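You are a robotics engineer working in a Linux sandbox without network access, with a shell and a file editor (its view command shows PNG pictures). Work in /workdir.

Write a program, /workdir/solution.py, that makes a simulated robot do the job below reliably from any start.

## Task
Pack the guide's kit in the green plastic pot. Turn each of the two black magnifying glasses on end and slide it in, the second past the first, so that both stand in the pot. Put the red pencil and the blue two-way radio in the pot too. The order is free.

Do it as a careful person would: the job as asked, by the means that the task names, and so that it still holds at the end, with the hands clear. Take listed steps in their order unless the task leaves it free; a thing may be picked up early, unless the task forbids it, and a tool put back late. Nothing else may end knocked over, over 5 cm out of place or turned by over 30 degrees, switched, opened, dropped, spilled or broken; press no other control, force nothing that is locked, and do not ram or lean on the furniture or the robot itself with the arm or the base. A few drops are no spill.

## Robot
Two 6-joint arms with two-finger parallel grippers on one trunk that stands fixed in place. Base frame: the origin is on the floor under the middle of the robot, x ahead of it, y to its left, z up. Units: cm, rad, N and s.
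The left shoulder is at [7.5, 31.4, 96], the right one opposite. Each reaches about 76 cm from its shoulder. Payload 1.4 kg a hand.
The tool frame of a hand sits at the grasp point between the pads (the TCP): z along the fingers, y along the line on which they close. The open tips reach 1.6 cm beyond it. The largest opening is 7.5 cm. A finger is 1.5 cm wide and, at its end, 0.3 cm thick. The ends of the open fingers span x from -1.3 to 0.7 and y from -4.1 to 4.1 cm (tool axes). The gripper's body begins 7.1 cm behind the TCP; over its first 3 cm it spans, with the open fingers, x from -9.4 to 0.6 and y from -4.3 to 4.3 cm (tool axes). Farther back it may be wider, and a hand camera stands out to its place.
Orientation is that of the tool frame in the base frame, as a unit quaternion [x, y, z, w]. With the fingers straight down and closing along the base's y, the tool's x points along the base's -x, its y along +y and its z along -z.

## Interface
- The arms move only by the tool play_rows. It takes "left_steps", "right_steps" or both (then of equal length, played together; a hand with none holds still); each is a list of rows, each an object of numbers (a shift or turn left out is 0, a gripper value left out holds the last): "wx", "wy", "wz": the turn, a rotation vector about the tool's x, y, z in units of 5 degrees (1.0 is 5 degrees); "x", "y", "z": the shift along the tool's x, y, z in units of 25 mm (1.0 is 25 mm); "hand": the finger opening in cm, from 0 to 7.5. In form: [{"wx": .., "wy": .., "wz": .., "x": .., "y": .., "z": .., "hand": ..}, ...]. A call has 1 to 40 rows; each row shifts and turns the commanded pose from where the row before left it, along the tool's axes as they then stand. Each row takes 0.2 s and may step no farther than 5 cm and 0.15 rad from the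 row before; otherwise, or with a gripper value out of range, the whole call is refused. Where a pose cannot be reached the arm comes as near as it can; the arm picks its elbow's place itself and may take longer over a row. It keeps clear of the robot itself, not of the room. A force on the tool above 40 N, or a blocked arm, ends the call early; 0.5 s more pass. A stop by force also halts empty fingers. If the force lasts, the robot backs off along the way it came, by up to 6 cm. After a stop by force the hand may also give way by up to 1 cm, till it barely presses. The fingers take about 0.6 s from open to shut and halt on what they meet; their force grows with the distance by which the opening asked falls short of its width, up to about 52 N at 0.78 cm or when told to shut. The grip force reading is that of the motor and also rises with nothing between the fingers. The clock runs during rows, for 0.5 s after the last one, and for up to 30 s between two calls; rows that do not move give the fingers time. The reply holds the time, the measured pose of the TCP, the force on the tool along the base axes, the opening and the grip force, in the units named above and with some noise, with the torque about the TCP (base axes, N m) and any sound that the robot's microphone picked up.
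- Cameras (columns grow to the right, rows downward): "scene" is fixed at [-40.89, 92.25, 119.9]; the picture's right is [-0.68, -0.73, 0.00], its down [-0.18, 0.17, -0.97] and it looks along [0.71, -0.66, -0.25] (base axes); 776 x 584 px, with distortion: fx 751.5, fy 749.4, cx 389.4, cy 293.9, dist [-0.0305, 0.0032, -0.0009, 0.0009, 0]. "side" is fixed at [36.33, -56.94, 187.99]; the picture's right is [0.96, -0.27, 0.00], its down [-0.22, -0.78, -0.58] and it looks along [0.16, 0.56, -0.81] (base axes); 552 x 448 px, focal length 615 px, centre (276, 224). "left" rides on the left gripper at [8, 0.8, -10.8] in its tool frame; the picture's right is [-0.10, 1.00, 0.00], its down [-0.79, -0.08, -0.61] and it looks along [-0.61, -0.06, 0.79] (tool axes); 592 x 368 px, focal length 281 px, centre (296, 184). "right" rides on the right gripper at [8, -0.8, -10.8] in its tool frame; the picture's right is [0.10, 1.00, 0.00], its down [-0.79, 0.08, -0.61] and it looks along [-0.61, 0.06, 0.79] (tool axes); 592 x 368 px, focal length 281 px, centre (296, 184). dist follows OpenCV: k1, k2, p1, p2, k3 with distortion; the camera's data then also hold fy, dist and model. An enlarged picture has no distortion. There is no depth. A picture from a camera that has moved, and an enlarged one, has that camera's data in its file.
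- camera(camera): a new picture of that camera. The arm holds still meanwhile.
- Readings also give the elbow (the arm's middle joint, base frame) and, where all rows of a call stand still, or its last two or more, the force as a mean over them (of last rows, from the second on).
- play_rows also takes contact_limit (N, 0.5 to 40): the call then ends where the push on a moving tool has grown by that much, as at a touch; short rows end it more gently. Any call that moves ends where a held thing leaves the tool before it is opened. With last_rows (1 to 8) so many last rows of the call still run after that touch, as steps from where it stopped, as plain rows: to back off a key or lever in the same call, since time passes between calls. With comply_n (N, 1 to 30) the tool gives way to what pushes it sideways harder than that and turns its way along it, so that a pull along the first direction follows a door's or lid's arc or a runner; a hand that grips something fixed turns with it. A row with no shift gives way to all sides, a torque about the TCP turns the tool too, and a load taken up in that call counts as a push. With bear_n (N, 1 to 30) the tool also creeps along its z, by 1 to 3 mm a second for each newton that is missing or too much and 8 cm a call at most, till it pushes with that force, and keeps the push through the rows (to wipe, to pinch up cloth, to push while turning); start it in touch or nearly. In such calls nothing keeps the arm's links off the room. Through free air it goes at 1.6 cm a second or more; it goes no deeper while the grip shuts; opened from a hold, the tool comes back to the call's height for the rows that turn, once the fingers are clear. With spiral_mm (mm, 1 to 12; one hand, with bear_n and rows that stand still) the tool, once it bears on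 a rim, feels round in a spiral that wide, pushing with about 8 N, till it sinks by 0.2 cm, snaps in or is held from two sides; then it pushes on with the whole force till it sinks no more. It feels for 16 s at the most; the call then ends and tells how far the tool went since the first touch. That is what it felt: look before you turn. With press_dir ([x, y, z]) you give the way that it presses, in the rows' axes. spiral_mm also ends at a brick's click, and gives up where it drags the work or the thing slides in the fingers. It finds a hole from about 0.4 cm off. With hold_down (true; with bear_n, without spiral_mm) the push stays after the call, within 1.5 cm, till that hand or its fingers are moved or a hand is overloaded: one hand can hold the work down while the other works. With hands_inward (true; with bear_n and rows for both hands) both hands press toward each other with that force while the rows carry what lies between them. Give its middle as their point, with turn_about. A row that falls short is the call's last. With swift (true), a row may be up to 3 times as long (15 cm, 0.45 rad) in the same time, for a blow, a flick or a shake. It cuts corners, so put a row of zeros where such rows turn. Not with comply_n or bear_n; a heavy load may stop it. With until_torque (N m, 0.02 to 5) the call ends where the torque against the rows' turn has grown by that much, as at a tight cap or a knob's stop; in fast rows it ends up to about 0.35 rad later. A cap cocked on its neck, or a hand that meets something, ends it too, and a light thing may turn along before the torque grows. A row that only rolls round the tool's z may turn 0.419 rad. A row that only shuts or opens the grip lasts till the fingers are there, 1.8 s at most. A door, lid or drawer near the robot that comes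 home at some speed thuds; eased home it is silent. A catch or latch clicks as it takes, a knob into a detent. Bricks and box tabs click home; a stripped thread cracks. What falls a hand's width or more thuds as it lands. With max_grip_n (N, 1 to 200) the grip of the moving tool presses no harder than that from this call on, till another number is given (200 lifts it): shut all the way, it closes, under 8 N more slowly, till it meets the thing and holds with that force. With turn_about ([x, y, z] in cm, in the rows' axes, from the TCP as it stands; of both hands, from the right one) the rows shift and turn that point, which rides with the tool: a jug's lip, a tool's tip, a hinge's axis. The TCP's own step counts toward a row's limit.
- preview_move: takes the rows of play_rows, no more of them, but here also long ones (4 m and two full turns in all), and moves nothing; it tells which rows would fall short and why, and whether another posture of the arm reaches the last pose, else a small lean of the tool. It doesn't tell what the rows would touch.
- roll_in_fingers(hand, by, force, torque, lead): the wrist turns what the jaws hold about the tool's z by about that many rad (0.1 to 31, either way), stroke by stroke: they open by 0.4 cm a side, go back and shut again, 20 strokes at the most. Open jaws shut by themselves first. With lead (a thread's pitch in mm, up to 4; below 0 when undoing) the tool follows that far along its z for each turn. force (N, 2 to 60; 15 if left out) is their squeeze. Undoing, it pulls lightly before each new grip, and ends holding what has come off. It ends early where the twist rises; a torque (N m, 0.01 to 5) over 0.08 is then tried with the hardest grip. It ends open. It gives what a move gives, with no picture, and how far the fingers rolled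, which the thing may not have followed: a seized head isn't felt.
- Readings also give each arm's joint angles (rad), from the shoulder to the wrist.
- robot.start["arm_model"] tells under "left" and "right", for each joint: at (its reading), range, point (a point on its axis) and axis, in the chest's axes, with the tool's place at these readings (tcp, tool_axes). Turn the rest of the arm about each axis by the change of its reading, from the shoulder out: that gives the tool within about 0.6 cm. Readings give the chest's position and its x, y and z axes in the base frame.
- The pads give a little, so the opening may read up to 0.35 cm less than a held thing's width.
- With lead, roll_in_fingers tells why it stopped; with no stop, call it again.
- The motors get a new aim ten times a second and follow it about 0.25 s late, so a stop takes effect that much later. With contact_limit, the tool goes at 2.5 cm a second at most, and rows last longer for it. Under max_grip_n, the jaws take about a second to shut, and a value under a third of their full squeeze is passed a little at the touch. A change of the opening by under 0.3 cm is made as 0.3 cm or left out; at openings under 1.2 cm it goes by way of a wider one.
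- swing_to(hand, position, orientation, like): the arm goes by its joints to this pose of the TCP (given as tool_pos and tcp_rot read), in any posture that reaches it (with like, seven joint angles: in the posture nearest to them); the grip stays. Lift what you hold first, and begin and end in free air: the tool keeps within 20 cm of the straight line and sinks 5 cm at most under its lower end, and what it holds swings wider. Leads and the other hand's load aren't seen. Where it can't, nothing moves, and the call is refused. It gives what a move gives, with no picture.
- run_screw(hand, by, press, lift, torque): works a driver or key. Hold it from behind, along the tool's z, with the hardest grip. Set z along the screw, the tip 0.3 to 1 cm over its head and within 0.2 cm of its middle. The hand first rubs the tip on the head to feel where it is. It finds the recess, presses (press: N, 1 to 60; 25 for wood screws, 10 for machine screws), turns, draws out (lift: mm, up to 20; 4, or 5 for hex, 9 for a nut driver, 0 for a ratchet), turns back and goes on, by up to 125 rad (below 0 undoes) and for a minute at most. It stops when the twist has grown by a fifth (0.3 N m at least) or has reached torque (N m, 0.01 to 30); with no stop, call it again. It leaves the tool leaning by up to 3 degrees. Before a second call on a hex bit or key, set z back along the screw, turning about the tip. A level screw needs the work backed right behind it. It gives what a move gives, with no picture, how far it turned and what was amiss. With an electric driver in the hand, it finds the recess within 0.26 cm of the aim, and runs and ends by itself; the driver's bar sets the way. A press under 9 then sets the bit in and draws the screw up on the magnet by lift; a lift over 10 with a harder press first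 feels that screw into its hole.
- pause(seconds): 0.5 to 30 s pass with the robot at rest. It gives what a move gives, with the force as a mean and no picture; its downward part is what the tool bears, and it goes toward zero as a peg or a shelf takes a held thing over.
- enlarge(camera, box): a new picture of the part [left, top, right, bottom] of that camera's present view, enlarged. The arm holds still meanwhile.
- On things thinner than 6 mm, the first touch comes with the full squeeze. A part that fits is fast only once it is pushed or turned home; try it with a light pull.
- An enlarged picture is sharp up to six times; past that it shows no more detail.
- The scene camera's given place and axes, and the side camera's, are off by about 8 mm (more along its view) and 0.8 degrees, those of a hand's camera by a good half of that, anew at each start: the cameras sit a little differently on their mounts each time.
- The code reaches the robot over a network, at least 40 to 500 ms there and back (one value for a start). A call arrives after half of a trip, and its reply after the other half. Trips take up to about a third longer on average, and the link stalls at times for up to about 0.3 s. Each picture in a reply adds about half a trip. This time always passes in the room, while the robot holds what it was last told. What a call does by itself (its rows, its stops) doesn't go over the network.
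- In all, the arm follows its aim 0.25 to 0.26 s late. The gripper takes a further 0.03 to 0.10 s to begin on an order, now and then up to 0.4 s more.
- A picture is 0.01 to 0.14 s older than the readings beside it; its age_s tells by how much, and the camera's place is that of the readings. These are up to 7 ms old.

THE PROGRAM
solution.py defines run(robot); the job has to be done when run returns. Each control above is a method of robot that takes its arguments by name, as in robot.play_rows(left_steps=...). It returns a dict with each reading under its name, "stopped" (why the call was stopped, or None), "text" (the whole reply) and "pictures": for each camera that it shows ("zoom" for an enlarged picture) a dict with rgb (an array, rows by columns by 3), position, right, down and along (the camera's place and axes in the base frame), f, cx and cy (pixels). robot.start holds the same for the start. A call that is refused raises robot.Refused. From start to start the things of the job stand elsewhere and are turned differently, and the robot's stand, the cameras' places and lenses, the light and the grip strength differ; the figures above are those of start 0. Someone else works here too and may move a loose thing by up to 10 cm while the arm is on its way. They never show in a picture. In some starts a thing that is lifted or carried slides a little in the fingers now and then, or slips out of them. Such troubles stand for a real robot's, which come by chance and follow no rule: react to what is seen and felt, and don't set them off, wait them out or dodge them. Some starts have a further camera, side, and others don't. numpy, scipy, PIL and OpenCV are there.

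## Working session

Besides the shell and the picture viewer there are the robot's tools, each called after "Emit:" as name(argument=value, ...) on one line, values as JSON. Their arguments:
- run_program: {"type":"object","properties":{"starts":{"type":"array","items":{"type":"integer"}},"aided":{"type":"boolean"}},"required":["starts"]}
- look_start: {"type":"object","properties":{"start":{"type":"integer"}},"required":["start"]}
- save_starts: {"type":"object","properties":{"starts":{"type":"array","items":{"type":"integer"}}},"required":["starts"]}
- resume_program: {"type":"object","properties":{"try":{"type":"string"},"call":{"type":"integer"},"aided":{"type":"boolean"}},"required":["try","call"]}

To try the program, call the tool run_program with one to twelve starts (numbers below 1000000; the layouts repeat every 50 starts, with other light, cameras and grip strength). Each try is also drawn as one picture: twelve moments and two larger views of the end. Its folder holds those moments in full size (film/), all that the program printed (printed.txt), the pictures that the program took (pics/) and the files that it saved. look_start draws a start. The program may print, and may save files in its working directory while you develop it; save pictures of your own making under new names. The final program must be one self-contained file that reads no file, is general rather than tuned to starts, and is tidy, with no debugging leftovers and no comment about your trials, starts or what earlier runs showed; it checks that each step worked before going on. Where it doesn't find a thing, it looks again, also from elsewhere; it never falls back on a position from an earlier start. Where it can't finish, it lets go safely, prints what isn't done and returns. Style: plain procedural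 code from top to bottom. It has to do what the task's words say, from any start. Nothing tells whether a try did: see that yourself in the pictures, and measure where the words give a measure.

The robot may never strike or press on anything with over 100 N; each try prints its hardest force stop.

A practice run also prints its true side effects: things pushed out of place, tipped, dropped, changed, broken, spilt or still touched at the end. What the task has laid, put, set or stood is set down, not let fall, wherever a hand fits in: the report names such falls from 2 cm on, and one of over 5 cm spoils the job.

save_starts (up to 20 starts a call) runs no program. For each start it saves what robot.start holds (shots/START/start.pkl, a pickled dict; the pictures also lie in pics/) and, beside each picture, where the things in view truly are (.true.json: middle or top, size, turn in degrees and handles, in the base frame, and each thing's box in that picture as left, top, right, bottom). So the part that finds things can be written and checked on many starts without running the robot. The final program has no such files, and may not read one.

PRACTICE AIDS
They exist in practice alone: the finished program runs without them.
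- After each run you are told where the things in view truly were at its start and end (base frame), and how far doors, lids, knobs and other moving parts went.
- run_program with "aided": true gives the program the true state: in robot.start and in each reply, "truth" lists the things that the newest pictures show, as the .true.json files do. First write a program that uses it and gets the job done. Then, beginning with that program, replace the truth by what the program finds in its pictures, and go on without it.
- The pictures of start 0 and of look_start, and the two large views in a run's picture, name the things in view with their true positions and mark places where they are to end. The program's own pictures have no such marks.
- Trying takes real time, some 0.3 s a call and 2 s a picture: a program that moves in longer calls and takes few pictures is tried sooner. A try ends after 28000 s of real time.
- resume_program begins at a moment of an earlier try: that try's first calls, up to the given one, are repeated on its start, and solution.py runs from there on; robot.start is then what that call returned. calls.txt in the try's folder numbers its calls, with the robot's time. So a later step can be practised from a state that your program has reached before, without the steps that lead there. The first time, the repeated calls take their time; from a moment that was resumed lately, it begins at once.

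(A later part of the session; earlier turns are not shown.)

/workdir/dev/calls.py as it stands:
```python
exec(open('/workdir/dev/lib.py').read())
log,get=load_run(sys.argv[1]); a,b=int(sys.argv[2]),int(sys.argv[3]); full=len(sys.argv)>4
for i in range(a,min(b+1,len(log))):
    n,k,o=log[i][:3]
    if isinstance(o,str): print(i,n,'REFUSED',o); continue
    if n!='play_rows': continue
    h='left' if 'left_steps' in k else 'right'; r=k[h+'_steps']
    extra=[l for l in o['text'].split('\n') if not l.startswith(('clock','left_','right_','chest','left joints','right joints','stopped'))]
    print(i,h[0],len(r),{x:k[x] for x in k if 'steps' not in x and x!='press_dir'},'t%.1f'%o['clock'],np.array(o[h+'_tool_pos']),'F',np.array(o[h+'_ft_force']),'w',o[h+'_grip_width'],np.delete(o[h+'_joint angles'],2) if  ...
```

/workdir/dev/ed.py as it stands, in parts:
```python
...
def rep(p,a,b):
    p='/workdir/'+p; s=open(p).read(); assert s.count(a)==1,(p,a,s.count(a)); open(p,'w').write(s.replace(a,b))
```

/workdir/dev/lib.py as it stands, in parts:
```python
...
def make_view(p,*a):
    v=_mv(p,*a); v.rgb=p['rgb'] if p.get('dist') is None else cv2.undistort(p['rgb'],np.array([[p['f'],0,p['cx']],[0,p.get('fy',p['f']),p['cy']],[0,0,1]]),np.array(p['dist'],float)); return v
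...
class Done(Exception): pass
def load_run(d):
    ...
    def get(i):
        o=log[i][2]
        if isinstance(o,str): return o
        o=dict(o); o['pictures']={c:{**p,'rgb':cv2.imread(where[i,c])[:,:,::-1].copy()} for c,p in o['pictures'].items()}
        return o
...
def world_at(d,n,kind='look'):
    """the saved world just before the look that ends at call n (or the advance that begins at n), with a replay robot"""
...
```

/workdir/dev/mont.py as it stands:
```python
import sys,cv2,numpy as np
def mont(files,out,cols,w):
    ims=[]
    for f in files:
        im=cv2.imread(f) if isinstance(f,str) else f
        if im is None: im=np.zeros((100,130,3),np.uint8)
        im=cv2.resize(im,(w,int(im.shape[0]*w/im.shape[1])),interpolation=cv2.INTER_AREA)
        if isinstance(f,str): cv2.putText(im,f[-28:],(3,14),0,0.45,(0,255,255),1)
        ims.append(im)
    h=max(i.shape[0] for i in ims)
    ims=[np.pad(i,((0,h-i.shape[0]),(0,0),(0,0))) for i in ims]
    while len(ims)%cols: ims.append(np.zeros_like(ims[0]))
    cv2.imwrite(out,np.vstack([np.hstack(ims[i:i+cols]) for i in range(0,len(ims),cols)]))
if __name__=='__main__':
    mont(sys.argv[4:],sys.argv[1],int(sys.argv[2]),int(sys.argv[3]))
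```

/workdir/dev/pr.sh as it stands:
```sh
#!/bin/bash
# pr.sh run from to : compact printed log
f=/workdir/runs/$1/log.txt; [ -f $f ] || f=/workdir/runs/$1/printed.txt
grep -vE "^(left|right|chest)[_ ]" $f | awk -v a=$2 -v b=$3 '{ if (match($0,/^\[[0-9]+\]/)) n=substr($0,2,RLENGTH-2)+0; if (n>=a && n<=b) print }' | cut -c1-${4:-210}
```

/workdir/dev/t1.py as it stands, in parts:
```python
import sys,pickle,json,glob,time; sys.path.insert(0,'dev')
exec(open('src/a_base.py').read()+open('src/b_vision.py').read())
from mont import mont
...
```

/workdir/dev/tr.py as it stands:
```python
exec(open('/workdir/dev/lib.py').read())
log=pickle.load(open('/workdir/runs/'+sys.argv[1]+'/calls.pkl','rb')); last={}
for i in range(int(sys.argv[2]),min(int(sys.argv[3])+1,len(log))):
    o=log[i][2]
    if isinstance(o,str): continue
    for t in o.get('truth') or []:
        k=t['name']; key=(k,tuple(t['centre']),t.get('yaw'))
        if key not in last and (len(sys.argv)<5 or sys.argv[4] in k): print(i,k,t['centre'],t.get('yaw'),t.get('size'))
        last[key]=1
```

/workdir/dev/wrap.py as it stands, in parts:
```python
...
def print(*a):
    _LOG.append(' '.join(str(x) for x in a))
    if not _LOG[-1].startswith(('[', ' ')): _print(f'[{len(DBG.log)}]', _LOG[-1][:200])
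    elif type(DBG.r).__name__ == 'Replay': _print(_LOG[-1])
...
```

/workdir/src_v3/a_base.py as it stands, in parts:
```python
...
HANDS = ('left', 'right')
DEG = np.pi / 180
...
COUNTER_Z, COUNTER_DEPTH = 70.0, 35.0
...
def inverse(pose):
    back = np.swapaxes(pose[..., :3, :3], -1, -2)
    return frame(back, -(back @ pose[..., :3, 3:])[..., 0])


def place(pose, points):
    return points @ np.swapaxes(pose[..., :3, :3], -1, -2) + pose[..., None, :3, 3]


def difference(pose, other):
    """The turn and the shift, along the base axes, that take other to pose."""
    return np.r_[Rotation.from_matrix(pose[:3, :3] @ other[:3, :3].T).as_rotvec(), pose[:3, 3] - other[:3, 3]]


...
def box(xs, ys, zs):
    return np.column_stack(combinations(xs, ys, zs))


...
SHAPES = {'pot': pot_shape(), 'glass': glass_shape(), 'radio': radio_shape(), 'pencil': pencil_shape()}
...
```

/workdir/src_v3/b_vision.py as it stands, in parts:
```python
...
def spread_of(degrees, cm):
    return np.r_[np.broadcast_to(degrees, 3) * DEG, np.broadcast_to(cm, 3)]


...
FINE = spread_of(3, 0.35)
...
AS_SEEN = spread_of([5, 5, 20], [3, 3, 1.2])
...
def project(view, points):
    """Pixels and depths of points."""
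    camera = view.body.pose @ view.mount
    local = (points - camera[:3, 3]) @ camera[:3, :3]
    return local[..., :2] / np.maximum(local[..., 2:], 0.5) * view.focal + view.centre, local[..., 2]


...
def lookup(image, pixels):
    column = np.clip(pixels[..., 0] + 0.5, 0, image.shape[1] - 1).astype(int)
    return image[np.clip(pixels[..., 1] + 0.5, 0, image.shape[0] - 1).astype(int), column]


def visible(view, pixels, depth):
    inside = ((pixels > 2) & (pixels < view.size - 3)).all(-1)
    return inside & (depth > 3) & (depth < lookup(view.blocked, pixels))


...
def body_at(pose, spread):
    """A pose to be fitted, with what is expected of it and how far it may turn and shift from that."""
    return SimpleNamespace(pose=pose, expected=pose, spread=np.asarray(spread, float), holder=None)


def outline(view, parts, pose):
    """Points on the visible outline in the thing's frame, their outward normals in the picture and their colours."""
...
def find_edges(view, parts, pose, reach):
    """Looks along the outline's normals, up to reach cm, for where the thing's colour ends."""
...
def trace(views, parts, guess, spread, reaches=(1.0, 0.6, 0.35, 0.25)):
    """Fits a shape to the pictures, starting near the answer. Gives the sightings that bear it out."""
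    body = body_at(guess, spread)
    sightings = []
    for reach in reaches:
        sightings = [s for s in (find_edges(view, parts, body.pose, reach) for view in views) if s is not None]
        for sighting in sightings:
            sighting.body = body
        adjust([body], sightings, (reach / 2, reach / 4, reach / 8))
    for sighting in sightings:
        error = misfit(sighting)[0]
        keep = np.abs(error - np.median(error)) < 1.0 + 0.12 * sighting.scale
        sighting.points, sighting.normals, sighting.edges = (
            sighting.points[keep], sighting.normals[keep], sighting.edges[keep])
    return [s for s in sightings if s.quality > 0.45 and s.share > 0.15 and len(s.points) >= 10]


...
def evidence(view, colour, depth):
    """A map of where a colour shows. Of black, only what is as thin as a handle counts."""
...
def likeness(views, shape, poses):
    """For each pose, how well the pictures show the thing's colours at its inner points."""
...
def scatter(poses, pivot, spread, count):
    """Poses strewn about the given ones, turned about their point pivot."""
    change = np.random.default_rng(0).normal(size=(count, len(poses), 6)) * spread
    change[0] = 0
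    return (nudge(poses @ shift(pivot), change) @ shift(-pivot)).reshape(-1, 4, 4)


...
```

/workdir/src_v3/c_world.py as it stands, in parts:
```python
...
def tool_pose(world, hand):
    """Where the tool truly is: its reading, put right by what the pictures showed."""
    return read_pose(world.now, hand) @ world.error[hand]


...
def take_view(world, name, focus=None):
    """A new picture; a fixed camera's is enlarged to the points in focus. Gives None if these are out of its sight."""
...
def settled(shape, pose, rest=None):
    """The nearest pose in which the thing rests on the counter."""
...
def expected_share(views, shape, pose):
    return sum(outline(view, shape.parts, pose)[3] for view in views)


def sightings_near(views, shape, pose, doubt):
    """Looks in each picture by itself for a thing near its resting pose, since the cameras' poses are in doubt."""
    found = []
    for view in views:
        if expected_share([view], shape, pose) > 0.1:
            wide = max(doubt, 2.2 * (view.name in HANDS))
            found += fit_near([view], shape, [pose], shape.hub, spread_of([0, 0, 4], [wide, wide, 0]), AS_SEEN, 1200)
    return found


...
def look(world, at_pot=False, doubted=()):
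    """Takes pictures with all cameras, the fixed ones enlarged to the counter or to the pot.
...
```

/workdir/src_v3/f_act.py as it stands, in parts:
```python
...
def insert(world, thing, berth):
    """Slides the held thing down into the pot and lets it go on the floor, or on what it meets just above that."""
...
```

```bash
cd /workdir && dev/pr.sh 017_start20 60 84 190; python3 dev/calls.py runs/017_start20 68 78 f | cut -c1-130;  python3 dev/tr.py 017_start20 60 90 magnif | cut -c1-120; echo; dev/pr.sh 017_start22 55 140 170 | grep -vE "look|hover|step lag"; python3 dev/calls.py runs/017_start22 74 79 f | cut -c1-130; python3 dev/calls.py runs/017_start22 96 100 f | cut -c1-130; python3 dev/calls.py runs/017_start22 116 120 f | cut -c1-130
```

```text
[60] look pot/c:sc9le8ri9([65.0,4.2],-166.0) gla/p:sc8(0.5 0.6 -0.2) gla/c:sc9ri8 pen/c:sc9ri9 rad/c:sc9le9ri8 err [ 4 -1 -1] [-3  2 -1]
[60] PLAN second glass counter left transfer [58. 28.] cost 3.9 dip -0 s 15.0
[66] look pot/c:sc9ri8([65.0,4.2],-166.0) gla/p:sc8(0.7 0.6 -0.2) gla/c:sc9le9ri9 pen/c:sc9ri9 rad/c:sc8ri9 err [-1 -1 -4] [ 2  4 -1]
  hover off [0.6 1.3 0.9] [-0.3 -0.2 -0.8]
  step lag [ 0.   0.  -0.3]
  grasp off [-0.6  0.5  0. ] [-0.2 -0.2 -0.4]
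  width 1.32 56.5
Setback: the second glass is not in the fingers
[84] look pot/c:sc9le9ri9([65.0,4.2],-166.0) gla/p:sc8(0.5 0.4 -0.2) gla/c:sc9le9ri9 pen/c:sc9le9ri9 rad/c:sc8le8ri9 err [ 0 -1 -4] [ 2  4 -1]
[84] PLAN second glass counter left transfer [58. 28.] cost 4.0 dip 24 s 15.5
68 l 3 {} t95.8 [50.42 32.43 72.53] F [-4.2 -0.2  2. ] w 3.21 [-0.08  1.13  1.11  0.9   1.59  0.34] 
69 l 1 {} t96.6 [50.25 32.47 71.94] F [-0.4  0.7  1.3] w 3.21 [-0.08  1.15  1.1   0.91  1.59  0.34] 
70 l 1 {} t97.4 [50.26 32.49 71.96] F [-4.4 -1.2  1.2] w 3.21 [-0.08  1.15  1.1   0.91  1.59  0.34] 
71 l 1 {} t98.2 [50.48 32.46 71.9 ] F [0.3 0.2 0.5] w 3.21 [-0.08  1.15  1.1   0.89  1.59  0.34] 
72 l 1 {} t99.1 [50.3  32.45 71.84] F [ 4.3  0.4 -1.4] w 3.21 [-0.08  1.15  1.11  0.89  1.59  0.34] 
73 l 9 {'bear_n': 3} t101.5 [50.67 32.49 71.49] F [-2.8 -0.1  4.4] w 3.21 [-0.08  1.16  1.11  0.87  1.59  0.34] 
74 l 1 {} t102.5 [50.62 32.64 71.46] F [-0.3  0.9  5. ] w 2.04 [-0.08  1.16  1.11  0.87  1.6   0.34] 
75 l 4 {'bear_n': 3} t104.0 [50.61 32.65 71.44] F [-5.3 -0.5  6.3] w 2.04 [-0.08  1.16  1.11  0.87  1.6   0.34] 
76 l 1 {'max_grip_n': 200} t105.0 [50.67 32.63 71.44] F [-6.7 -0.3  6. ] w 1.32 [-0.08  1.16  1.1   0.88  1.6   0.34] 
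77 l 4 {} t106.4 [50.01 32.52 73.83] F [ 4.8  1.  -3.3] w 0.48 [-0.08  1.1   1.11  0.94  1.6   0.34] 
78 l 1 {} t107.5 [50.14 32.47 74.06] F [ 3.4  0.8 -1.7] w 3.19 [-0.08  1.1   1.11  0.94  1.6   0.34] 
60 magnifying glass [55.7, 34.5, 70.6] -159.0 [18.3, 8.6, 1.2]
60 magnifying glass [68.0, 3.1, 78.5] -18.0 [18.3, 8.6, 1.2]
62 magnifier cupboard door [40.3, 21.6, 35.5] None None
74 magnifying glass [55.7, 34.5, 70.6] -160.0 [18.3, 8.6, 1.2]
76 magnifying glass [55.6, 34.7, 70.6] -160.0 [18.3, 8.6, 1.2]
77 magnifying glass [54.7, 34.7, 70.6] -159.0 [18.3, 8.6, 1.2]

[56] PLAN second glass counter left transfer [48. 35.] cost 4.3 dip -42 s 14.1
  grasp off [-0.2 -0.8 -0.5] [ 0.2 -0.1 -0.5]
  width 1.32 54.4
[78] PLAN second glass held left transfer [48. 35.] cost 3.5 dip -42 s 14.1
Setback: stopped in row 8 (left hand): the held thing left the tool; the commanded pose is now the measured one
[85] PLAN second glass counter left transfer [43. 35.] cost 4.1 dip -24 s 14.5
  grasp off [-0.2 -0.6 -0.3] [ 0.1 -0.2 -0.6]
  width 1.32 53.9
[99] PLAN second glass held left transfer [43. 35.] cost 3.5 dip -24 s 14.5
Setback: stopped in row 4 (left hand): the held thing left the tool; the commanded pose is now the measured one
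[106] PLAN second glass counter left transfer [48. 35.] cost 4.1 dip -24 s 14.5
  grasp off [ 0.1  0.3 -0.3] [-0.3  0.1 -0.6]
  width 1.32 53.8
[119] PLAN second glass held left transfer [48. 35.] cost 3.6 dip -24 s 14.5
Setback: stopped in row 4 (left hand): the held thing left the tool; the commanded pose is now the measured one
[126] PLAN second glass counter left transfer [40. 40.] cost 4.1 dip -24 s 14.5
  grasp off [-0.3 -0.4 -0.1] [-0.  -0.2 -0.3]
  width 1.32 53.9
74 l 1 {} t132.2 [57.58 32.93 72.76] F [-7.1 -0.7  6.2] w 2.02 [ 0.04  0.93  1.66 -0.07  2.01  0.45] 
75 l 4 {'bear_n': 3} t133.9 [57.59 32.94 72.74] F [-8.9 -0.3  7.2] w 2.05 [ 0.04  0.93  1.66 -0.07  2.01  0.45] 
76 l 1 {'max_grip_n': 200} t135.1 [57.73 32.96 72.78] F [-5.2  0.4  5.5] w 1.32 [ 0.04  0.93  1.66 -0.07  2.01  0.45] 
77 l 4 {} t136.8 [57.46 33.   75.63] F [ 0.6 -0.2 -2.6] w 1.3 [0.04 0.86 1.65 0.02 2.01 0.45] 
78 l 32 {} t141.4 [55.05 23.93 77.49] F [ 0.5 -0.5 -0.1] w 0.0 [0.19 0.85 1.49 0.39 1.81 0.15] stopped in row 8 (left hand): the h
79 l 1 {} t142.6 [55.05 23.96 77.5 ] F [ 0.6 -1.  -0.3] w 3.21 [0.19 0.85 1.49 0.39 1.81 0.15] 
96 l 4 {'bear_n': 3} t175.5 [56.57 29.04 72.32] F [ 0.7 -0.7  5.6] w 2.0 [0.05 1.01 1.39 0.36 1.76 0.3 ] 
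97 l 1 {'max_grip_n': 200} t176.8 [56.58 29.04 72.29] F [-9.1  0.   7.1] w 1.32 [0.05 1.01 1.38 0.36 1.76 0.3 ] 
98 l 4 {} t178.4 [56.21 29.04 74.73] F [-1.3  0.5 -3.6] w 1.32 [0.06 0.96 1.37 0.44 1.76 0.3 ] 
99 l 32 {} t182.6 [54.17 28.81 75.82] F [-0.5 -1.   0.5] w 0.0 [0.05 0.9  1.44 0.48 1.69 0.14] stopped in row 4 (left hand): the h
100 l 1 {} t183.9 [54.12 28.79 75.82] F [-0.6 -0.7 -0.8] w 3.21 [0.05 0.9  1.44 0.48 1.69 0.14] 
116 l 4 {'bear_n': 3} t213.4 [55.94 29.52 72.33] F [-6.2 -0.1  5.6] w 2.02 [0.04 0.98 1.46 0.31 1.76 0.33] 
117 l 1 {'max_grip_n': 200} t214.7 [55.89 29.66 72.32] F [-2.5 -0.2  5.8] w 1.32 [0.04 0.98 1.45 0.31 1.77 0.33] 
118 l 4 {} t216.4 [55.54 29.68 75.12] F [ 6.2 -1.9 -2.2] w 1.32 [0.04 0.9  1.47 0.37 1.77 0.33] 
119 l 26 {} t220.5 [54.14 28.57 77.19] F [-0.2  0.8  0. ] w 0.0 [0.07 0.82 1.54 0.39 1.76 0.36] stopped in row 4 (left hand): the 
120 l 1 {} t221.9 [54.13 28.57 77.19] F [-0.6  0.2 -0.4] w 3.21 [0.07 0.82 1.54 0.39 1.76 0.36] 
```

```bash
cd /workdir && cat dev/lib.py | head -70; cat dev/show.py
```

```text
import sys,pickle,json,glob,time
exec(''.join(open(f).read() for f in sorted(glob.glob('/workdir/src/*.py'))),globals())
_mv=make_view
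def make_view(p,*a):
    v=_mv(p,*a); v.rgb=p['rgb'] if p.get('dist') is None else cv2.undistort(p['rgb'],np.array([[p['f'],0,p['cx']],[0,p.get('fy',p['f']),p['cy']],[0,0,1]]),np.array(p['dist'],float)); return v
sys.path.insert(0,'/workdir/dev')
from mont import mont
np.set_printoptions(precision=2,suppress=True,linewidth=170)
KIND={'coloured pencil':'pencil','magnifying glass':'glass','plastic plant pot':'pot','two-way radio':'radio'}
CENTRE={'pencil':[0,0,6.275],'glass':[0,0,9.15],'pot':[0,0,6],'radio':[0,0,9.25]}
def truth_of(s):
    th={}
    for f in glob.glob(f'/workdir/shots/{s}/pics/*.true.json'):
        for t in json.load(open(f))['things']: th[(t['name'],tuple(t['centre']))]=t
    return list(th.values())
def draw(view,items):
    im=view.rgb[:,:,::-1].copy()
    b=view.blocked; view.blocked=np.full_like(b,np.inf)
    for kind,pose in items:
        if pose is None: continue
        for q in project(view,place(pose,outline(view,SHAPES[kind].parts,pose)[0]))[0]: cv2.circle(im,tuple(np.round(q).astype(int)),0,(0,255,255),1)
    view.blocked=b
    return im
class Done(Exception): pass
def load_run(d):
    log=pickle.load(open(d+'/calls.pkl','rb'))
    files={}
    for f in sorted(glob.glob(d+'/pics/*.png'),key=lambda f:int(f.split('/')[-1].split('_')[0])):
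        files.setdefault(f.split('/')[-1][:-4].split('_')[1],[]).append(f)
    where={}
    for i,(n,k,o) in enumerate(log):
        if not isinstance(o,str):
            for c in o['pictures']: where[i,c]=files[c].pop(0)
    def get(i):
        o=log[i][2]
        if isinstance(o,str): return o
        o=dict(o); o['pictures']={c:{**p,'rgb':cv2.imread(where[i,c])[:,:,::-1].copy()} for c,p in o['pictures'].items()}
        return o
    get.where=where
    return log,get
class Replay:
    class Refused(Exception): pass
    def __init__(s,d,upto=10**9): s.log,s.get=load_run(d); s.start=s.get(0); s.i=0; s.upto=upto
    def __getattr__(s,n):
        def f(**k):
            s.i+=1
            if s.i>=len(s.log) or s.i>s.upto: raise Done('end')
            if s.log[s.i][0]!=n: raise Done(f'diverged at {s.i}: {n} vs {s.log[s.i][0]}')
            o=s.get(s.i)
            if isinstance(o,str): raise s.Refused(o)
            return o
        return f

def world_at(d,n,kind='look'):
    """the saved world just before the look that ends at call n (or the advance that begins at n), with a replay robot"""
    states,room=pickle.load(open(d+'/states.pkl','rb'))
    i,tag,b=[x for x in states if x[1][0]==kind and x[0]<=n-(kind=='look')][-1]
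    w=pickle.loads(b); w.room=room
    if not hasattr(w,'failures'): w.failures={h:[] for h in HANDS}
    for t in w.things: t.shape=SHAPES[t.kind]
    w.robot=Replay(d); w.robot.i=i-1
    return w,tag
exec(open('/workdir/dev/lib.py').read())
d='/workdir/runs/'+sys.argv[1]; log,get=load_run(d); looks=pickle.load(open(d+'/looks.pkl','rb')); ims=[]
H=int(sys.argv[2])
for n in map(int,sys.argv[3:]):
    L=min(looks,key=lambda l:abs(l[0]-n)); end,vs,things=L[:3]; row=[]
    for j,(name,cam,f,c) in enumerate(vs):
        p=list(get(end-len(vs)+j)['pictures'].values())[0]
        v=make_view(p,name,body_at(cam,FINE),np.eye(4))
        im=v.rgb[:,:,::-1].copy(); im=(255*(im/255.)**0.75).astype(np.uint8)
        for i,(kind,state,pose) in enumerate(things):
            if pose is None: continue
            for q in project(v,place(pose,outline(v,SHAPES[kind].parts,pose)[0]))[0]: cv2.circle(im,tuple(np.round(q).astype(int)),0 if name in HANDS else 1,[(255,255,255),(0,255,255),(255,0,255),(0,255,0),(255,255,0)][i],-1)
        if name in HANDS and things[0][2] is not None:
            q=project(v,things[0][2][:3,3]+12*Z)[0]; x=int(np.clip(q[0]-150,0,im.shape[1]-300)); im=im[:,x:x+300]
        im=cv2.resize(im,(im.shape[1]*H//im.shape[0],H),interpolation=cv2.INTER_AREA); cv2.putText(im,f'{end} {name}',(3,14),0,0.5,(0,255,255),1); row.append(im)
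    ims.append(np.hstack(row))
W=max(i.shape[1] for i in ims); cv2.imwrite('/workdir/dev/m1.png',np.vstack([np.pad(i,((0,0),(0,W-i.shape[1]),(0,0))) for i in ims]))
```

```bash
cd /workdir && cat > dev/grasps.py <<'E'
import sys,glob,re,pickle,numpy as np
from scipy.spatial.transform import Rotation as R
rows=[]
for d in sorted(sum((glob.glob('/workdir/runs/%s*'%p) for p in sys.argv[1:]),[])):
    try: log=pickle.load(open(d+'/calls.pkl','rb'))
    except Exception: continue
    cur=None
    for i,(n,k,o) in enumerate(log):
        if n!='play_rows' or isinstance(o,str): continue
        h='left' if 'left_steps' in k else 'right'; st=k[h+'_steps']
        if st[0].get('hand')==0.0:
            M=R.from_quat(o[h+'_tcp_rot']).as_matrix()
            cur=dict(run=d.split('/')[-1],i=i,h=h,w=o[h+'_grip_width'],z=o[h+'_tool_pos'][2],tilt=np.degrees(np.arcsin(M[2,1])),dip=np.degrees(np.arctan2(M[2,0],-M[2,2])),t=o['clock'],out='ok',ws=[]); rows.append(cur)
            if cur['w']<0.3: cur['out']='MISS'; cur=None
        elif cur and h==cur['h']:
            if st[0].get('hand',0)>0: cur['held']=o['clock']-cur['t']; cur=None
            else:
                cur['ws'].append(o[h+'_grip_width'])
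                if o[h+'_grip_width']<0.55: cur['out']='SLIP %.1fs'%(o['clock']-cur['t']); cur=None
g=[r for r in rows if r['z']<76]
print(len(g),'flat grasps', len(rows)-len(g),'radio')
for r in rows:
    if r['out']!='ok' or (r['z']<76 and abs(r['tilt'])>9): print(r['run'],r['i'],r['h'][0],'w %.2f z %.1f tilt %.0f dip %.0f'%(r['w'],r['z'],r['tilt'],r['dip']),r['out'],np.round(r['ws'][:3],2))
w=np.array([r['w'] for r in g if r['out']=='ok']); print(np.unique(np.round(w,1),return_counts=True))
E
python3 dev/grasps.py 013 014 017
```

```text
153 flat grasps 40 radio
013_start0 293 l w 0.73 z 73.0 tilt 17 dip 13 ok [0.73 0.73 0.73]
013_start15 97 l w 0.00 z 73.1 tilt -25 dip -4 MISS []
013_start15 122 l w 1.33 z 72.3 tilt -13 dip -6 ok [1.32 1.32 1.32]
013_start16 146 r w 0.00 z 71.7 tilt -5 dip 2 MISS []
013_start16 169 r w 1.36 z 72.4 tilt -21 dip 1 ok [1.31 1.3  1.3 ]
013_start17 42 l w 1.33 z 72.5 tilt 12 dip -8 ok [1.33 1.33 1.33]
013_start17 98 l w 1.33 z 72.4 tilt 10 dip -3 ok [1.33 1.33 1.33]
013_start17 340 r w 0.70 z 71.9 tilt -19 dip -2 SLIP 8.1s [0.7 0. ]
013_start17 368 r w 0.74 z 71.8 tilt -12 dip -1 ok [0.74 0.74 0.74]
013_start25 279 r w 0.82 z 71.7 tilt -0 dip 14 SLIP 10.2s [0.82 0.  ]
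013_start27 168 r w 1.01 z 87.1 tilt 5 dip -63 SLIP 7.9s [1.01 0.  ]
013_start30 26 l w 1.32 z 71.4 tilt 1 dip 5 SLIP 12.5s [1.32 0.  ]
013_start30 52 l w 0.00 z 72.4 tilt 2 dip -3 MISS []
013_start30 74 l w 1.32 z 71.9 tilt 13 dip 3 ok [1.32 1.32 1.32]
013_start39 25 l w 0.00 z 71.5 tilt 3 dip 7 MISS []
014_start11 25 l w 1.33 z 72.2 tilt 12 dip -5 ok [1.33 1.33 1.33]
014_start17 87 l w 1.33 z 72.3 tilt 10 dip -3 ok [1.33 1.33 1.33]
014_start17 140 l w 1.04 z 87.5 tilt -0 dip -78 SLIP 8.1s [1.04 0.  ]
014_start17 215 r w 0.70 z 71.8 tilt -18 dip -3 ok [0.7 0.7 0.7]
014_start2 191 r w 0.80 z 71.6 tilt 6 dip -1 SLIP 10.2s [0.8 0. ]
014_start3 215 r w 0.72 z 72.0 tilt 19 dip -8 ok [0.72 0.72 0.72]
014_start4 29 l w 1.34 z 71.4 tilt -0 dip 15 SLIP 9.3s [1.34 0.  ]
014_start4 206 r w 0.81 z 71.7 tilt 4 dip 5 SLIP 52.1s [0.81 0.81 0.81]
014_start47 93 r w 1.33 z 74.1 tilt -31 dip 23 ok [1.33 1.33 1.33]
014_start7 233 r w 0.72 z 71.7 tilt -11 dip 13 ok [0.72 0.7  0.7 ]
017_start13 38 r w 1.32 z 72.2 tilt -14 dip 4 ok [1.32 1.32 1.32]
017_start13 87 l w 1.35 z 71.0 tilt -11 dip 13 ok [1.35 1.35 1.35]
017_start19 61 l w 1.32 z 71.9 tilt 11 dip 1 ok [1.32 1.32 1.32]
017_start20 76 l w 1.32 z 71.4 tilt 2 dip -0 SLIP 1.4s [0.48]
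017_start20 215 l w 0.71 z 72.3 tilt 14 dip 17 ok [0.71 0.71 0.71]
017_start22 76 l w 1.32 z 72.8 tilt 3 dip -43 SLIP 6.3s [1.3 0. ]
017_start22 97 l w 1.32 z 72.3 tilt 3 dip -24 SLIP 5.8s [1.32 0.  ]
017_start22 117 l w 1.32 z 72.3 tilt 3 dip -25 SLIP 5.8s [1.32 0.  ]
017_start23 23 l w 0.00 z 72.3 tilt -0 dip 0 MISS []
017_start23 43 l w 0.00 z 72.4 tilt -0 dip 27 MISS []
017_start23 206 l w 0.71 z 71.8 tilt 25 dip 6 ok [0.71 0.71 0.71]
017_start24 32 r w 1.33 z 71.8 tilt 11 dip 8 ok [1.33 1.31 1.31]
017_start24 75 l w 1.31 z 72.5 tilt 15 dip -19 ok [1.31 1.31 1.31]
017_start24 116 r w 1.31 z 71.7 tilt 0 dip 14 SLIP 2.1s [0.]
017_start28 200 l w 0.80 z 72.4 tilt 15 dip 20 ok [0.8 0.8 0.8]
017_start29 23 l w 1.37 z 71.6 tilt -4 dip -10 SLIP 7.6s [1.37 0.  ]
017_start29 45 l w 1.40 z 72.5 tilt -25 dip -15 ok [1.3 1.3 1.3]
017_start29 96 l w 1.33 z 71.7 tilt -10 dip -17 ok [1.33 1.3  1.3 ]
(array([0.7, 0.8, 1.3, 1.4]), array([ 8, 33, 86,  8]))
```

```bash
cd /workdir && python3 dev/tr.py 017_start22 70 150 "magnifying" | cut -c1-120; python3 dev/show.py 017_start23 330 17 36 56
```

```text
70 magnifying glass [53.4, 29.9, 70.6] 36.0 [18.3, 8.6, 1.2]
70 magnifying glass [60.1, 3.3, 78.6] 40.0 [18.3, 8.6, 1.2]
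76 magnifying glass [53.6, 29.9, 70.6] 35.0 [18.3, 8.6, 1.2]
77 magnifying glass [53.3, 29.9, 73.3] 36.0 [18.3, 8.6, 1.2]
78 magnifying glass [51.3, 26.5, 70.6] 19.0 [18.3, 8.6, 1.2]
95 magnifying glass [51.2, 26.9, 70.6] 21.0 [18.3, 8.6, 1.2]
97 magnifying glass [51.2, 27.0, 70.6] 22.0 [18.3, 8.6, 1.2]
98 magnifying glass [50.7, 27.0, 72.9] 22.0 [18.3, 8.6, 1.2]
99 magnifying glass [50.5, 27.3, 70.6] 20.0 [18.3, 8.6, 1.2]
115 magnifying glass [50.5, 27.3, 70.6] 21.0 [18.3, 8.6, 1.2]
117 magnifying glass [50.4, 27.4, 70.6] 23.0 [18.3, 8.6, 1.2]
118 magnifying glass [50.1, 27.4, 72.6] 24.0 [18.3, 8.6, 1.2]
119 magnifying glass [50.1, 27.4, 70.6] 24.0 [18.3, 8.6, 1.2]
141 magnifying glass [49.6, 27.4, 73.2] 24.0 [18.3, 8.6, 1.2]
142 magnifying glass [43.4, 31.6, 75.1] -57.0 [18.3, 8.6, 1.2]
144 magnifying glass [43.3, 31.6, 75.1] -57.0 [18.3, 8.6, 1.2]
145 magnifying glass [43.3, 31.7, 75.1] -57.0 [18.3, 8.6, 1.2]
146 magnifying glass [43.9, 32.4, 74.9] -59.0 [18.3, 8.6, 1.2]
147 magnifying glass [44.0, 32.3, 71.5] -60.0 [18.3, 8.6, 1.2]
148 magnifying glass [44.0, 32.4, 70.6] -60.0 [18.3, 8.6, 1.2]
```

View /workdir/dev/m1.png

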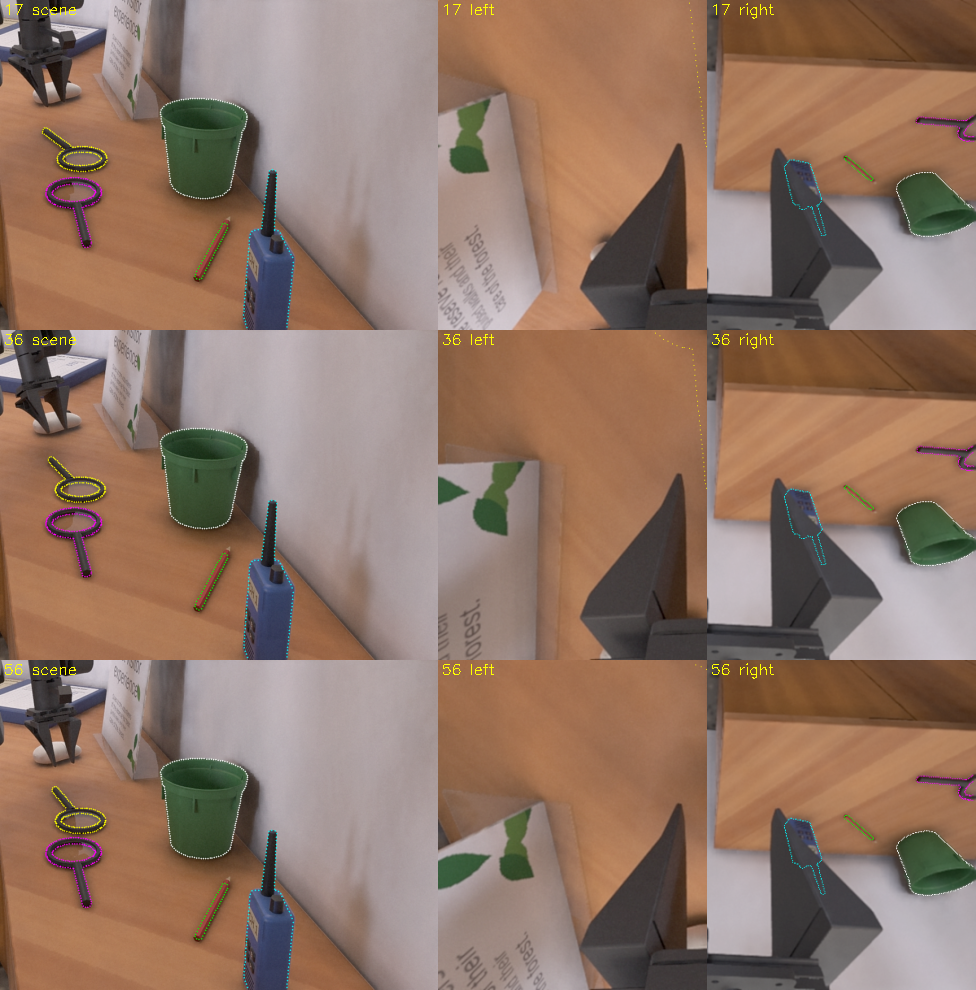

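```bash
cd /workdir && cat > dev/full.py <<'E'
exec(open('/workdir/dev/lib.py').read())
d='/workdir/runs/'+sys.argv[1]; log,get=load_run(d); looks=pickle.load(open(d+'/looks.pkl','rb')); ims=[]
for n in map(int,sys.argv[3:]):
    L=min(looks,key=lambda l:abs(l[0]-n)); end,vs,things=L[:3]
    for j,(name,cam,f,c) in enumerate(vs):
        if name!=sys.argv[2]: continue
        p=list(get(end-len(vs)+j)['pictures'].values())[0]
        v=make_view(p,name,body_at(cam,FINE),np.eye(4))
        im=v.rgb[:,:,::-1].copy(); im=(255*(im/255.)**0.75).astype(np.uint8)
        for i,(kind,state,pose) in enumerate(things):
            if pose is None: continue
            for q in project(v,place(pose,outline(v,SHAPES[kind].parts,pose)[0]))[0]: cv2.circle(im,tuple(np.round(q).astype(int)),1,[(255,255,255),(0,255,255),(255,0,255),(0,255,0),(255,255,0)][i],-1)
        im=cv2.resize(im,(im.shape[1]*368//im.shape[0],368),interpolation=cv2.INTER_AREA); cv2.putText(im,f'{end} {name}',(3,14),0,0.5,(0,255,255),1); ims.append(im)
if len(ims)%2 and len(ims)>1: ims.append(0*ims[0])
cv2.imwrite('/workdir/dev/m1.png',np.vstack([np.hstack(ims[i:i+2]) for i in range(0,len(ims),2)]))
E
python3 dev/full.py 017_start23 left 17 36 56 61
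```

```text
(no output)
```

View /workdir/dev/m1.png

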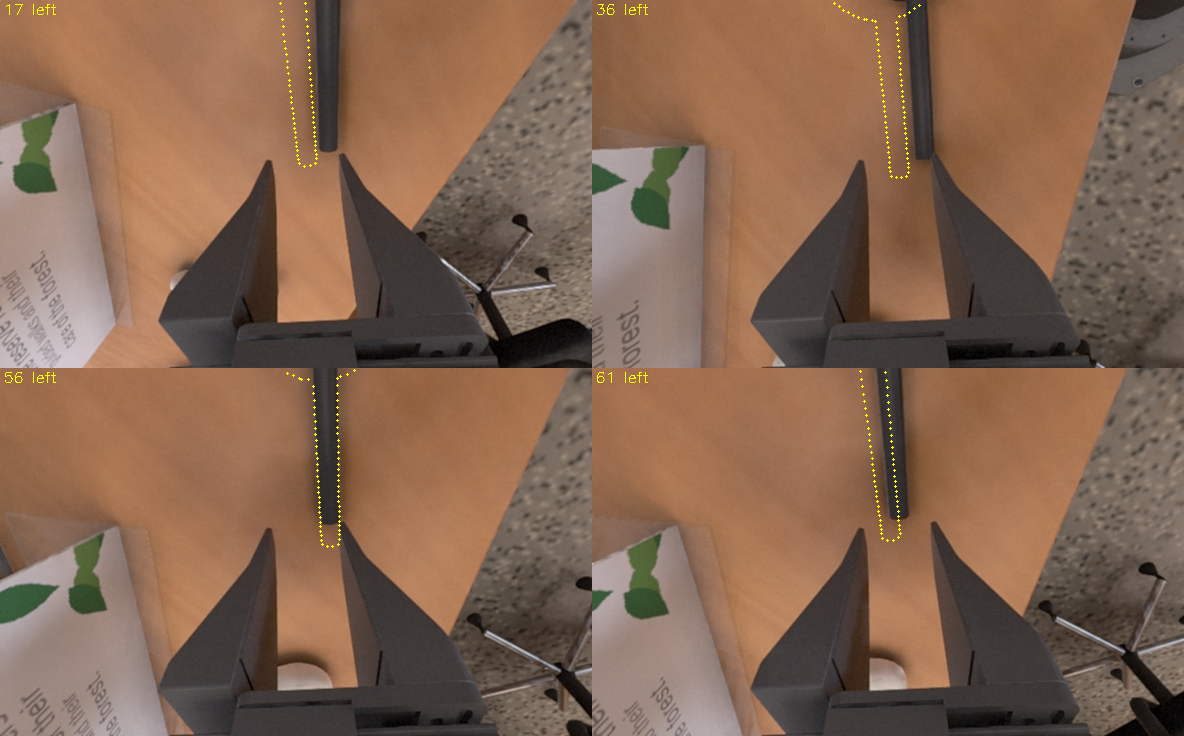

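```bash
cd /workdir && cat > dev/t16.py <<'E'
exec(open('/workdir/dev/lib.py').read())
d='/workdir/runs/017_start23'
for n in (17,36,56,61):
    w,tag=world_at(d,n)
    focus = box([w.room.front - 2, w.room.wall], [-42, 55], [COUNTER_Z, COUNTER_Z + 22])
    views=[take_view(w,name,focus) for name in (*w.fixed,*HANDS)]
    v=[v for v in views if v.name=='left'][0]
    t=w.things[1]; shape=t.shape; pose=settled(shape,t.pose)
    print(n,'share',expected_share([v],shape,pose))
    poses=scatter(pose[None],shape.hub,spread_of([0,0,4],[2.2,2.2,0]),1200)
    sc=likeness([v],shape,poses); print(' max likeness',sc.max())
    px,dp=project(v,place(poses[sc.argmax()],shape.inner[0][1])); ok=visible(v,px,dp)
    print(' black',lookup(v.maps['black'],px)[ok],'ev',lookup(evidence(v,'black',np.median(dp)),px)[ok], 'bright',lookup(v.maps['bright'],px)[ok], v.rgb[int(px[ok][2][1]),int(px[ok][2][0])])
    f=sightings_near([v],shape,pose,0.5); print(' found',[(s.quality,s.share,len(s.points)) for s in f])
    body=body_at(poses[sc.argmax()],AS_SEEN); s=find_edges(v,shape.parts,body.pose,1.0); print(' edges',None if s is None else (s.quality,s.share,len(s.points)))
E
python3 dev/t16.py
```

```text
17 share 0.15544041450777202
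 max likeness 0.46889022
 black [1.   1.   1.   1.   1.   1.   1.   1.   1.   1.   0.14] ev [0.98 0.98 0.98 0.97 0.96 0.96 0.95 0.94 0.94 0.88 0.37] bright [0.29 0.28 0.28 0.26 0.23 0.22 0.22 0.23 0.24 0.25 0.53] [48 44 43]
 found []
 edges (np.float64(0.9074074074074074), np.float64(0.13740458015267176), 53)
36 share 0.21220930232558138
 max likeness 0.4929867
 black [0.03 1.   1.   1.   1.   1.   1.   0.97 0.96 1.   1.   1.   0.  ] ev [0.26 0.91 0.92 0.94 0.96 0.96 0.97 0.97 0.97 0.98 0.98 0.93 0.11] bright [0.49 0.24 0.24 0.25 0.26 0.26 0.28 0.33 0.33 0.31 0.28 0.26 0.57] [35 32 32]
 found []
 edges (np.float64(0.46153846153846156), np.float64(0.1873198847262248), 56)
56 share 0.1566579634464752
 max likeness 0.48176804
 black [1. 1. 1. 1. 1. 1. 1. 1. 1. 1. 1.] ev [0.97 0.97 0.97 0.97 0.97 0.97 0.96 0.95 0.94 0.92 0.64] bright [0.29 0.3  0.3  0.29 0.27 0.24 0.21 0.21 0.21 0.21 0.21] [42 39 39]
 found [(np.float64(0.6875), np.float64(0.1792717086834734), 45)]
 edges (np.float64(0.6037735849056604), np.float64(0.13695090439276486), 53)
61 share 0.17027027027027028
 max likeness 0.46705493
 black [1. 1. 1. 1. 1. 1. 1. 1. 1. 1. 0.] ev [0.98 0.98 0.97 0.97 0.97 0.96 0.96 0.95 0.95 0.84 0.18] bright [0.31 0.31 0.31 0.28 0.28 0.24 0.2  0.19 0.21 0.2  0.69] [47 42 42]
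 found []
 edges (np.float64(0.8305084745762712), np.float64(0.15089514066496162), 54)
```

```bash
cd /workdir && cat > dev/own.py <<'E'
import sys,glob,re
tot={}
for f in sorted(sum((glob.glob('/workdir/runs/%s*/log.txt'%p) for p in sys.argv[1:]),[])):
    L=open(f).read().split('\n'); cur=None
    for i,l in enumerate(L):
        m=re.match(r'\[(\d+)\] PLAN (.*?) counter (\w+)',l)
        if m: cur=m
        if l.startswith('  hover off') and not L[i+1].startswith('['):
            kind=cur[2].split()[-1][:3]; toks=re.findall(r'(\w\w\w)/c:(\w*)',L[i-1]); mine=[t for k,t in toks if k==kind]
            own=[cur[3][:2] in t for t in mine]
            tot.setdefault(kind,[]).append(any(own))
            if not any(own): print(f.split('/')[-2],L[i-1][:6],cur[2],cur[3],mine,'others own:',[k for k,t in toks if cur[3][:2] in t], [x for x in L[i:i+5] if 'width' in x])
print({k:(sum(v),len(v)) for k,v in tot.items()})
E
python3 dev/own.py 013 014 016 017
```

```text
013_start15 [89] l first glass left ['sc9si9ri9'] others own: [] ['  width 0.0 40.8']
013_start15 [118]  first glass left ['sc9si9ri9'] others own: [] ['  width 1.33 59.3']
013_start39 [99] l second glass left ['sc9si7ri9'] others own: [] ['  width 1.33 53.4']
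013_start44 [31] l second glass left ['sc9si9', 'sc9si9ri9'] others own: ['pen', 'rad'] ['  width 1.33 49.9']
014_start15 [76] l first glass left ['sc9si9ri9'] others own: [] ['  width 1.3 60.1']
017_start13 [80] l first glass left ['sc9'] others own: [] ['  width 1.35 51.1']
017_start22 [90] l second glass left ['sc9'] others own: [] ['  width 1.32 53.9']
017_start22 [111]  second glass left ['sc9'] others own: [] ['  width 1.32 53.8']
017_start23 [17] l first glass left ['sc8', 'sc9ri9'] others own: [] ['  width 0.0 40.1']
017_start23 [36] l first glass left ['sc9', 'sc8ri9'] others own: [] ['  width 0.0 40.4']
017_start23 [61] l first glass left ['sc8', 'sc9ri9'] others own: [] ['  width 1.33 53.0']
017_start29 [39] l second glass left ['sc9ri9', 'sc9ri9'] others own: ['pot'] ['  width 1.4 53.8']
017_start29 [86] l first glass left ['sc9ri9'] others own: [] ['  width 1.33 53.6']
{'gla': (96, 109), 'rad': (52, 52), 'pen': (45, 45)}
```

```bash
cd /workdir && cat dev/ed.py && python3 - <<'E'
import sys; sys.path.insert(0,'dev')
from ed import *
rep('b_vision',"    return [s for s in sightings if s.quality > 0.45 and s.share > 0.15 and len(s.points) >= 10]","    return [s for s in sightings if s.quality > 0.45 and len(s.points) >= (10 if s.share > 0.15 else 30)]")
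rep('c_world',"        if expected_share([view], shape, pose) > 0.1:","        if expected_share([view], shape, pose) > 0.07:")
E
cat > dev/t17.py <<'E'
exec(open('/workdir/dev/lib.py').read())
for run,n,i in [('014_start15',76,1),('017_start13',80,1),('017_start22',90,2),('017_start22',111,2),('017_start23',17,1),('017_start23',36,1),('017_start23',56,1),('017_start23',61,1),('017_start29',39,2),('017_start29',86,1)]:
    w,tag=world_at('/workdir/runs/'+run,n); e0=tool_pose(w,'left'); p0=w.things[i].pose
    look(w); t=w.things[i]
    print(run,n,[(s.view.name,round(float(s.quality),2),len(s.points),round(float(s.error),1)) for s in t.sightings],'rel shift in tool',(inverse(tool_pose(w,'left'))@t.pose@[0,0,15,1]-inverse(e0)@p0@[0,0,15,1])[:3], difference(tool_pose(w,'left'),e0)[:3]/DEG)
E
python3 dev/t17.py
```

```text
def sub(p,a,b,new):
    p='/workdir/'+p; s=open(p).read(); i=s.index(a); j=s.index(b,i); open(p,'w').write(s[:i]+new+s[j:])
def rep(p,a,b):
    p='/workdir/'+p; s=open(p).read(); assert s.count(a)==1,(p,a,s.count(a)); open(p,'w').write(s.replace(a,b))
014_start15 76 [('scene', 0.9, 146, 0.4), ('side', 0.91, 102, 0.7), ('right', 0.98, 159, 0.7)] rel shift in tool [0.5  0.16 0.14] [ 1.03  0.83 -0.67]
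017_start13 80 [('scene', 0.91, 158, 0.4)] rel shift in tool [ 0.25 -0.29 -0.61] [ 0.11  0.67 -0.03]
017_start22 90 [('scene', 0.96, 134, 0.8)] rel shift in tool [ 0.06 -0.22 -0.01] [ 1.7  -0.06 -1.33]
017_start22 111 [('scene', 0.99, 160, 0.5)] rel shift in tool [ 0.01 -0.1   0.09] [ 1.79 -0.06 -1.2 ]
017_start23 17 [('scene', 0.9, 159, 0.7)] rel shift in tool [ 0.04  0.06 -0.04] [0. 0. 0.]
017_start23 36 [('scene', 0.94, 158, 0.6)] rel shift in tool [-0.22  0.17 -0.12] [-0.81 -0.27 -0.5 ]
017_start23 56 [('scene', 0.87, 146, 0.5), ('left', 0.74, 46, 0.2)] rel shift in tool [-0.84  1.83 -0.37] [-1.69 -3.44  1.13]
017_start23 61 [('scene', 0.86, 151, 0.6)] rel shift in tool [ 0.19 -0.63  0.06] [-0.17  1.38 -0.85]
017_start29 39 [('scene', 0.94, 179, 0.5), ('right', 0.99, 227, 0.4)] rel shift in tool [ 0.07  0.56 -0.01] [-1.01 -0.88  0.08]
017_start29 86 [('scene', 0.9, 188, 0.6), ('right', 0.99, 102, 0.3)] rel shift in tool [-0.24 -0.1  -0.02] [1.16 1.42 0.09]Traceback (most recent call last):
  File "<stdin>", line 3, in <module>
  File "/workdir/dev/ed.py", line 4, in rep
    p='/workdir/'+p; s=open(p).read(); assert s.count(a)==1,(p,a,s.count(a)); open(p,'w').write(s.replace(a,b))
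                       ~~~~^^^
FileNotFoundError: [Errno 2] No such file or directory: '/workdir/b_vision'
```

```bash
cd /workdir && dev/pr.sh 017_start18 130 150 200 | grep -v look; python3 dev/calls.py runs/017_start18 133 150 f | cut -c1-150; python3 - <<'E'
import pickle,numpy as np
log=pickle.load(open('/workdir/runs/017_start18/calls.pkl','rb'))
for i in (135,136,141,142):
    o=log[i][2]
    print(i,{k:v for k,v in o.items() if 'elbow' in k or 'tool_pos' in k})
E
```

```text
[135] PLAN radio held left insert at [-1.9  1.1] cost 0.5 dip 30 s 15.3
Setback: right hand out of reach, approached as far as the arm can: row 28 (row 28: the arm would meet the other arm; short by 0.3 cm and 0.0 rad)
[141] PLAN radio held left insert at [-1.6  1.4] cost 0.9 dip 29 s 15.0
Setback: left hand out of reach, approached as far as the arm can: row 1 (row 1: the arm would meet the other arm; short by 0.5 cm and 0.0 rad)
[148] PLAN radio held left insert at [-1.4  1.6] cost 1.4 dip 29 s 15.0
133 l 1 {'max_grip_n': 200} t193.5 [ 57.15 -10.34  85.89] F [-1.7  1.5  1.6] w 1.06 [ 0.63  0.94  1.31 -0.18  1.41 -0.12] 
134 l 3 {} t194.8 [56.1  -9.49 86.38] F [ 4.  -2.9 -3.8] w 1.06 [ 0.63  0.9   1.31 -0.07  1.41 -0.12] 
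135 r 29 {} t201.3 [14.49 10.94 98.73] F [ 1.3 -5.2 -2.2] w 7.49 [1.57 0.47 1.28 1.25 2.34 1.26]  right hand out of reach, approached as far as the ar
136 l 2 {} t202.2 [56.08 -9.52 86.52] F [ 4.3 -3.7 -3. ] w 1.06 [ 0.63  0.89  1.31 -0.07  1.41 -0.12]  left hand out of reach, approached as far as th
137 r 29 {} t208.6 [ 25.86 -37.46 103.05] F [-2.3  0.  -1.7] w 7.49 [-0.35 -0.28  1.85  1.32  1.49 -0.36] 
141 r 28 {} t217.2 [14.93 12.48 98.8 ] F [ 2.2 -5.1 -1.6] w 7.49 [1.58 0.42 1.38 1.06 2.38 1.16] 
142 l 19 {} t218.2 [55.84 -9.27 87.87] F [ 1.7 -1.  -5.8] w 1.06 [ 0.63  0.86  1.31 -0.03  1.4  -0.12]  left hand out of reach, approached as far as t
143 r 29 {} t219.1 [14.92 12.49 98.8 ] F [ 1.1 -4.9 -1.6] w 7.49 [1.58 0.42 1.38 1.06 2.38 1.16]  right hand out of reach, approached as far as the ar
144 r 28 {} t225.3 [ 25.83 -37.84 103.04] F [ 0.7  2.2 -0.8] w 7.49 [-0.37 -0.29  1.85  1.31  1.48 -0.37] 
148 r 28 {} t233.8 [16.12  0.96 98.15] F [-0.9  4.5  1.6] w 7.49 [1.55 0.05 1.87 1.03 2.4  1.26] 
149 l 19 {} t238.4 [ 59.59   9.26 102.13] F [-0.7 -0.1 -2.2] w 1.06 [ 0.24  0.51  1.37  0.24  1.05 -0.3 ] 
135 {'left_tool_pos': [56.08, -9.52, 86.51], 'left_elbow': [24.19, 16.59, 112.51], 'right_tool_pos': [14.49, 10.94, 98.73], 'right_elbow': [6.01, -16.01, 119.51]}
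136 {'left_tool_pos': [56.08, -9.52, 86.52], 'left_elbow': [24.2, 16.6, 112.61], 'right_tool_pos': [14.49, 10.95, 98.74], 'right_elbow': [6.01, -16.01, 119.51]}
141 {'left_tool_pos': [56.06, -9.53, 86.61], 'left_elbow': [24.21, 16.71, 112.61], 'right_tool_pos': [14.93, 12.48, 98.8], 'right_elbow': [5.89, -17.19, 120.12]}
142 {'left_tool_pos': [55.84, -9.27, 87.87], 'left_elbow': [23.8, 17.02, 113.2], 'right_tool_pos': [14.92, 12.48, 98.8], 'right_elbow': [5.89, -17.19, 120.12]}
```

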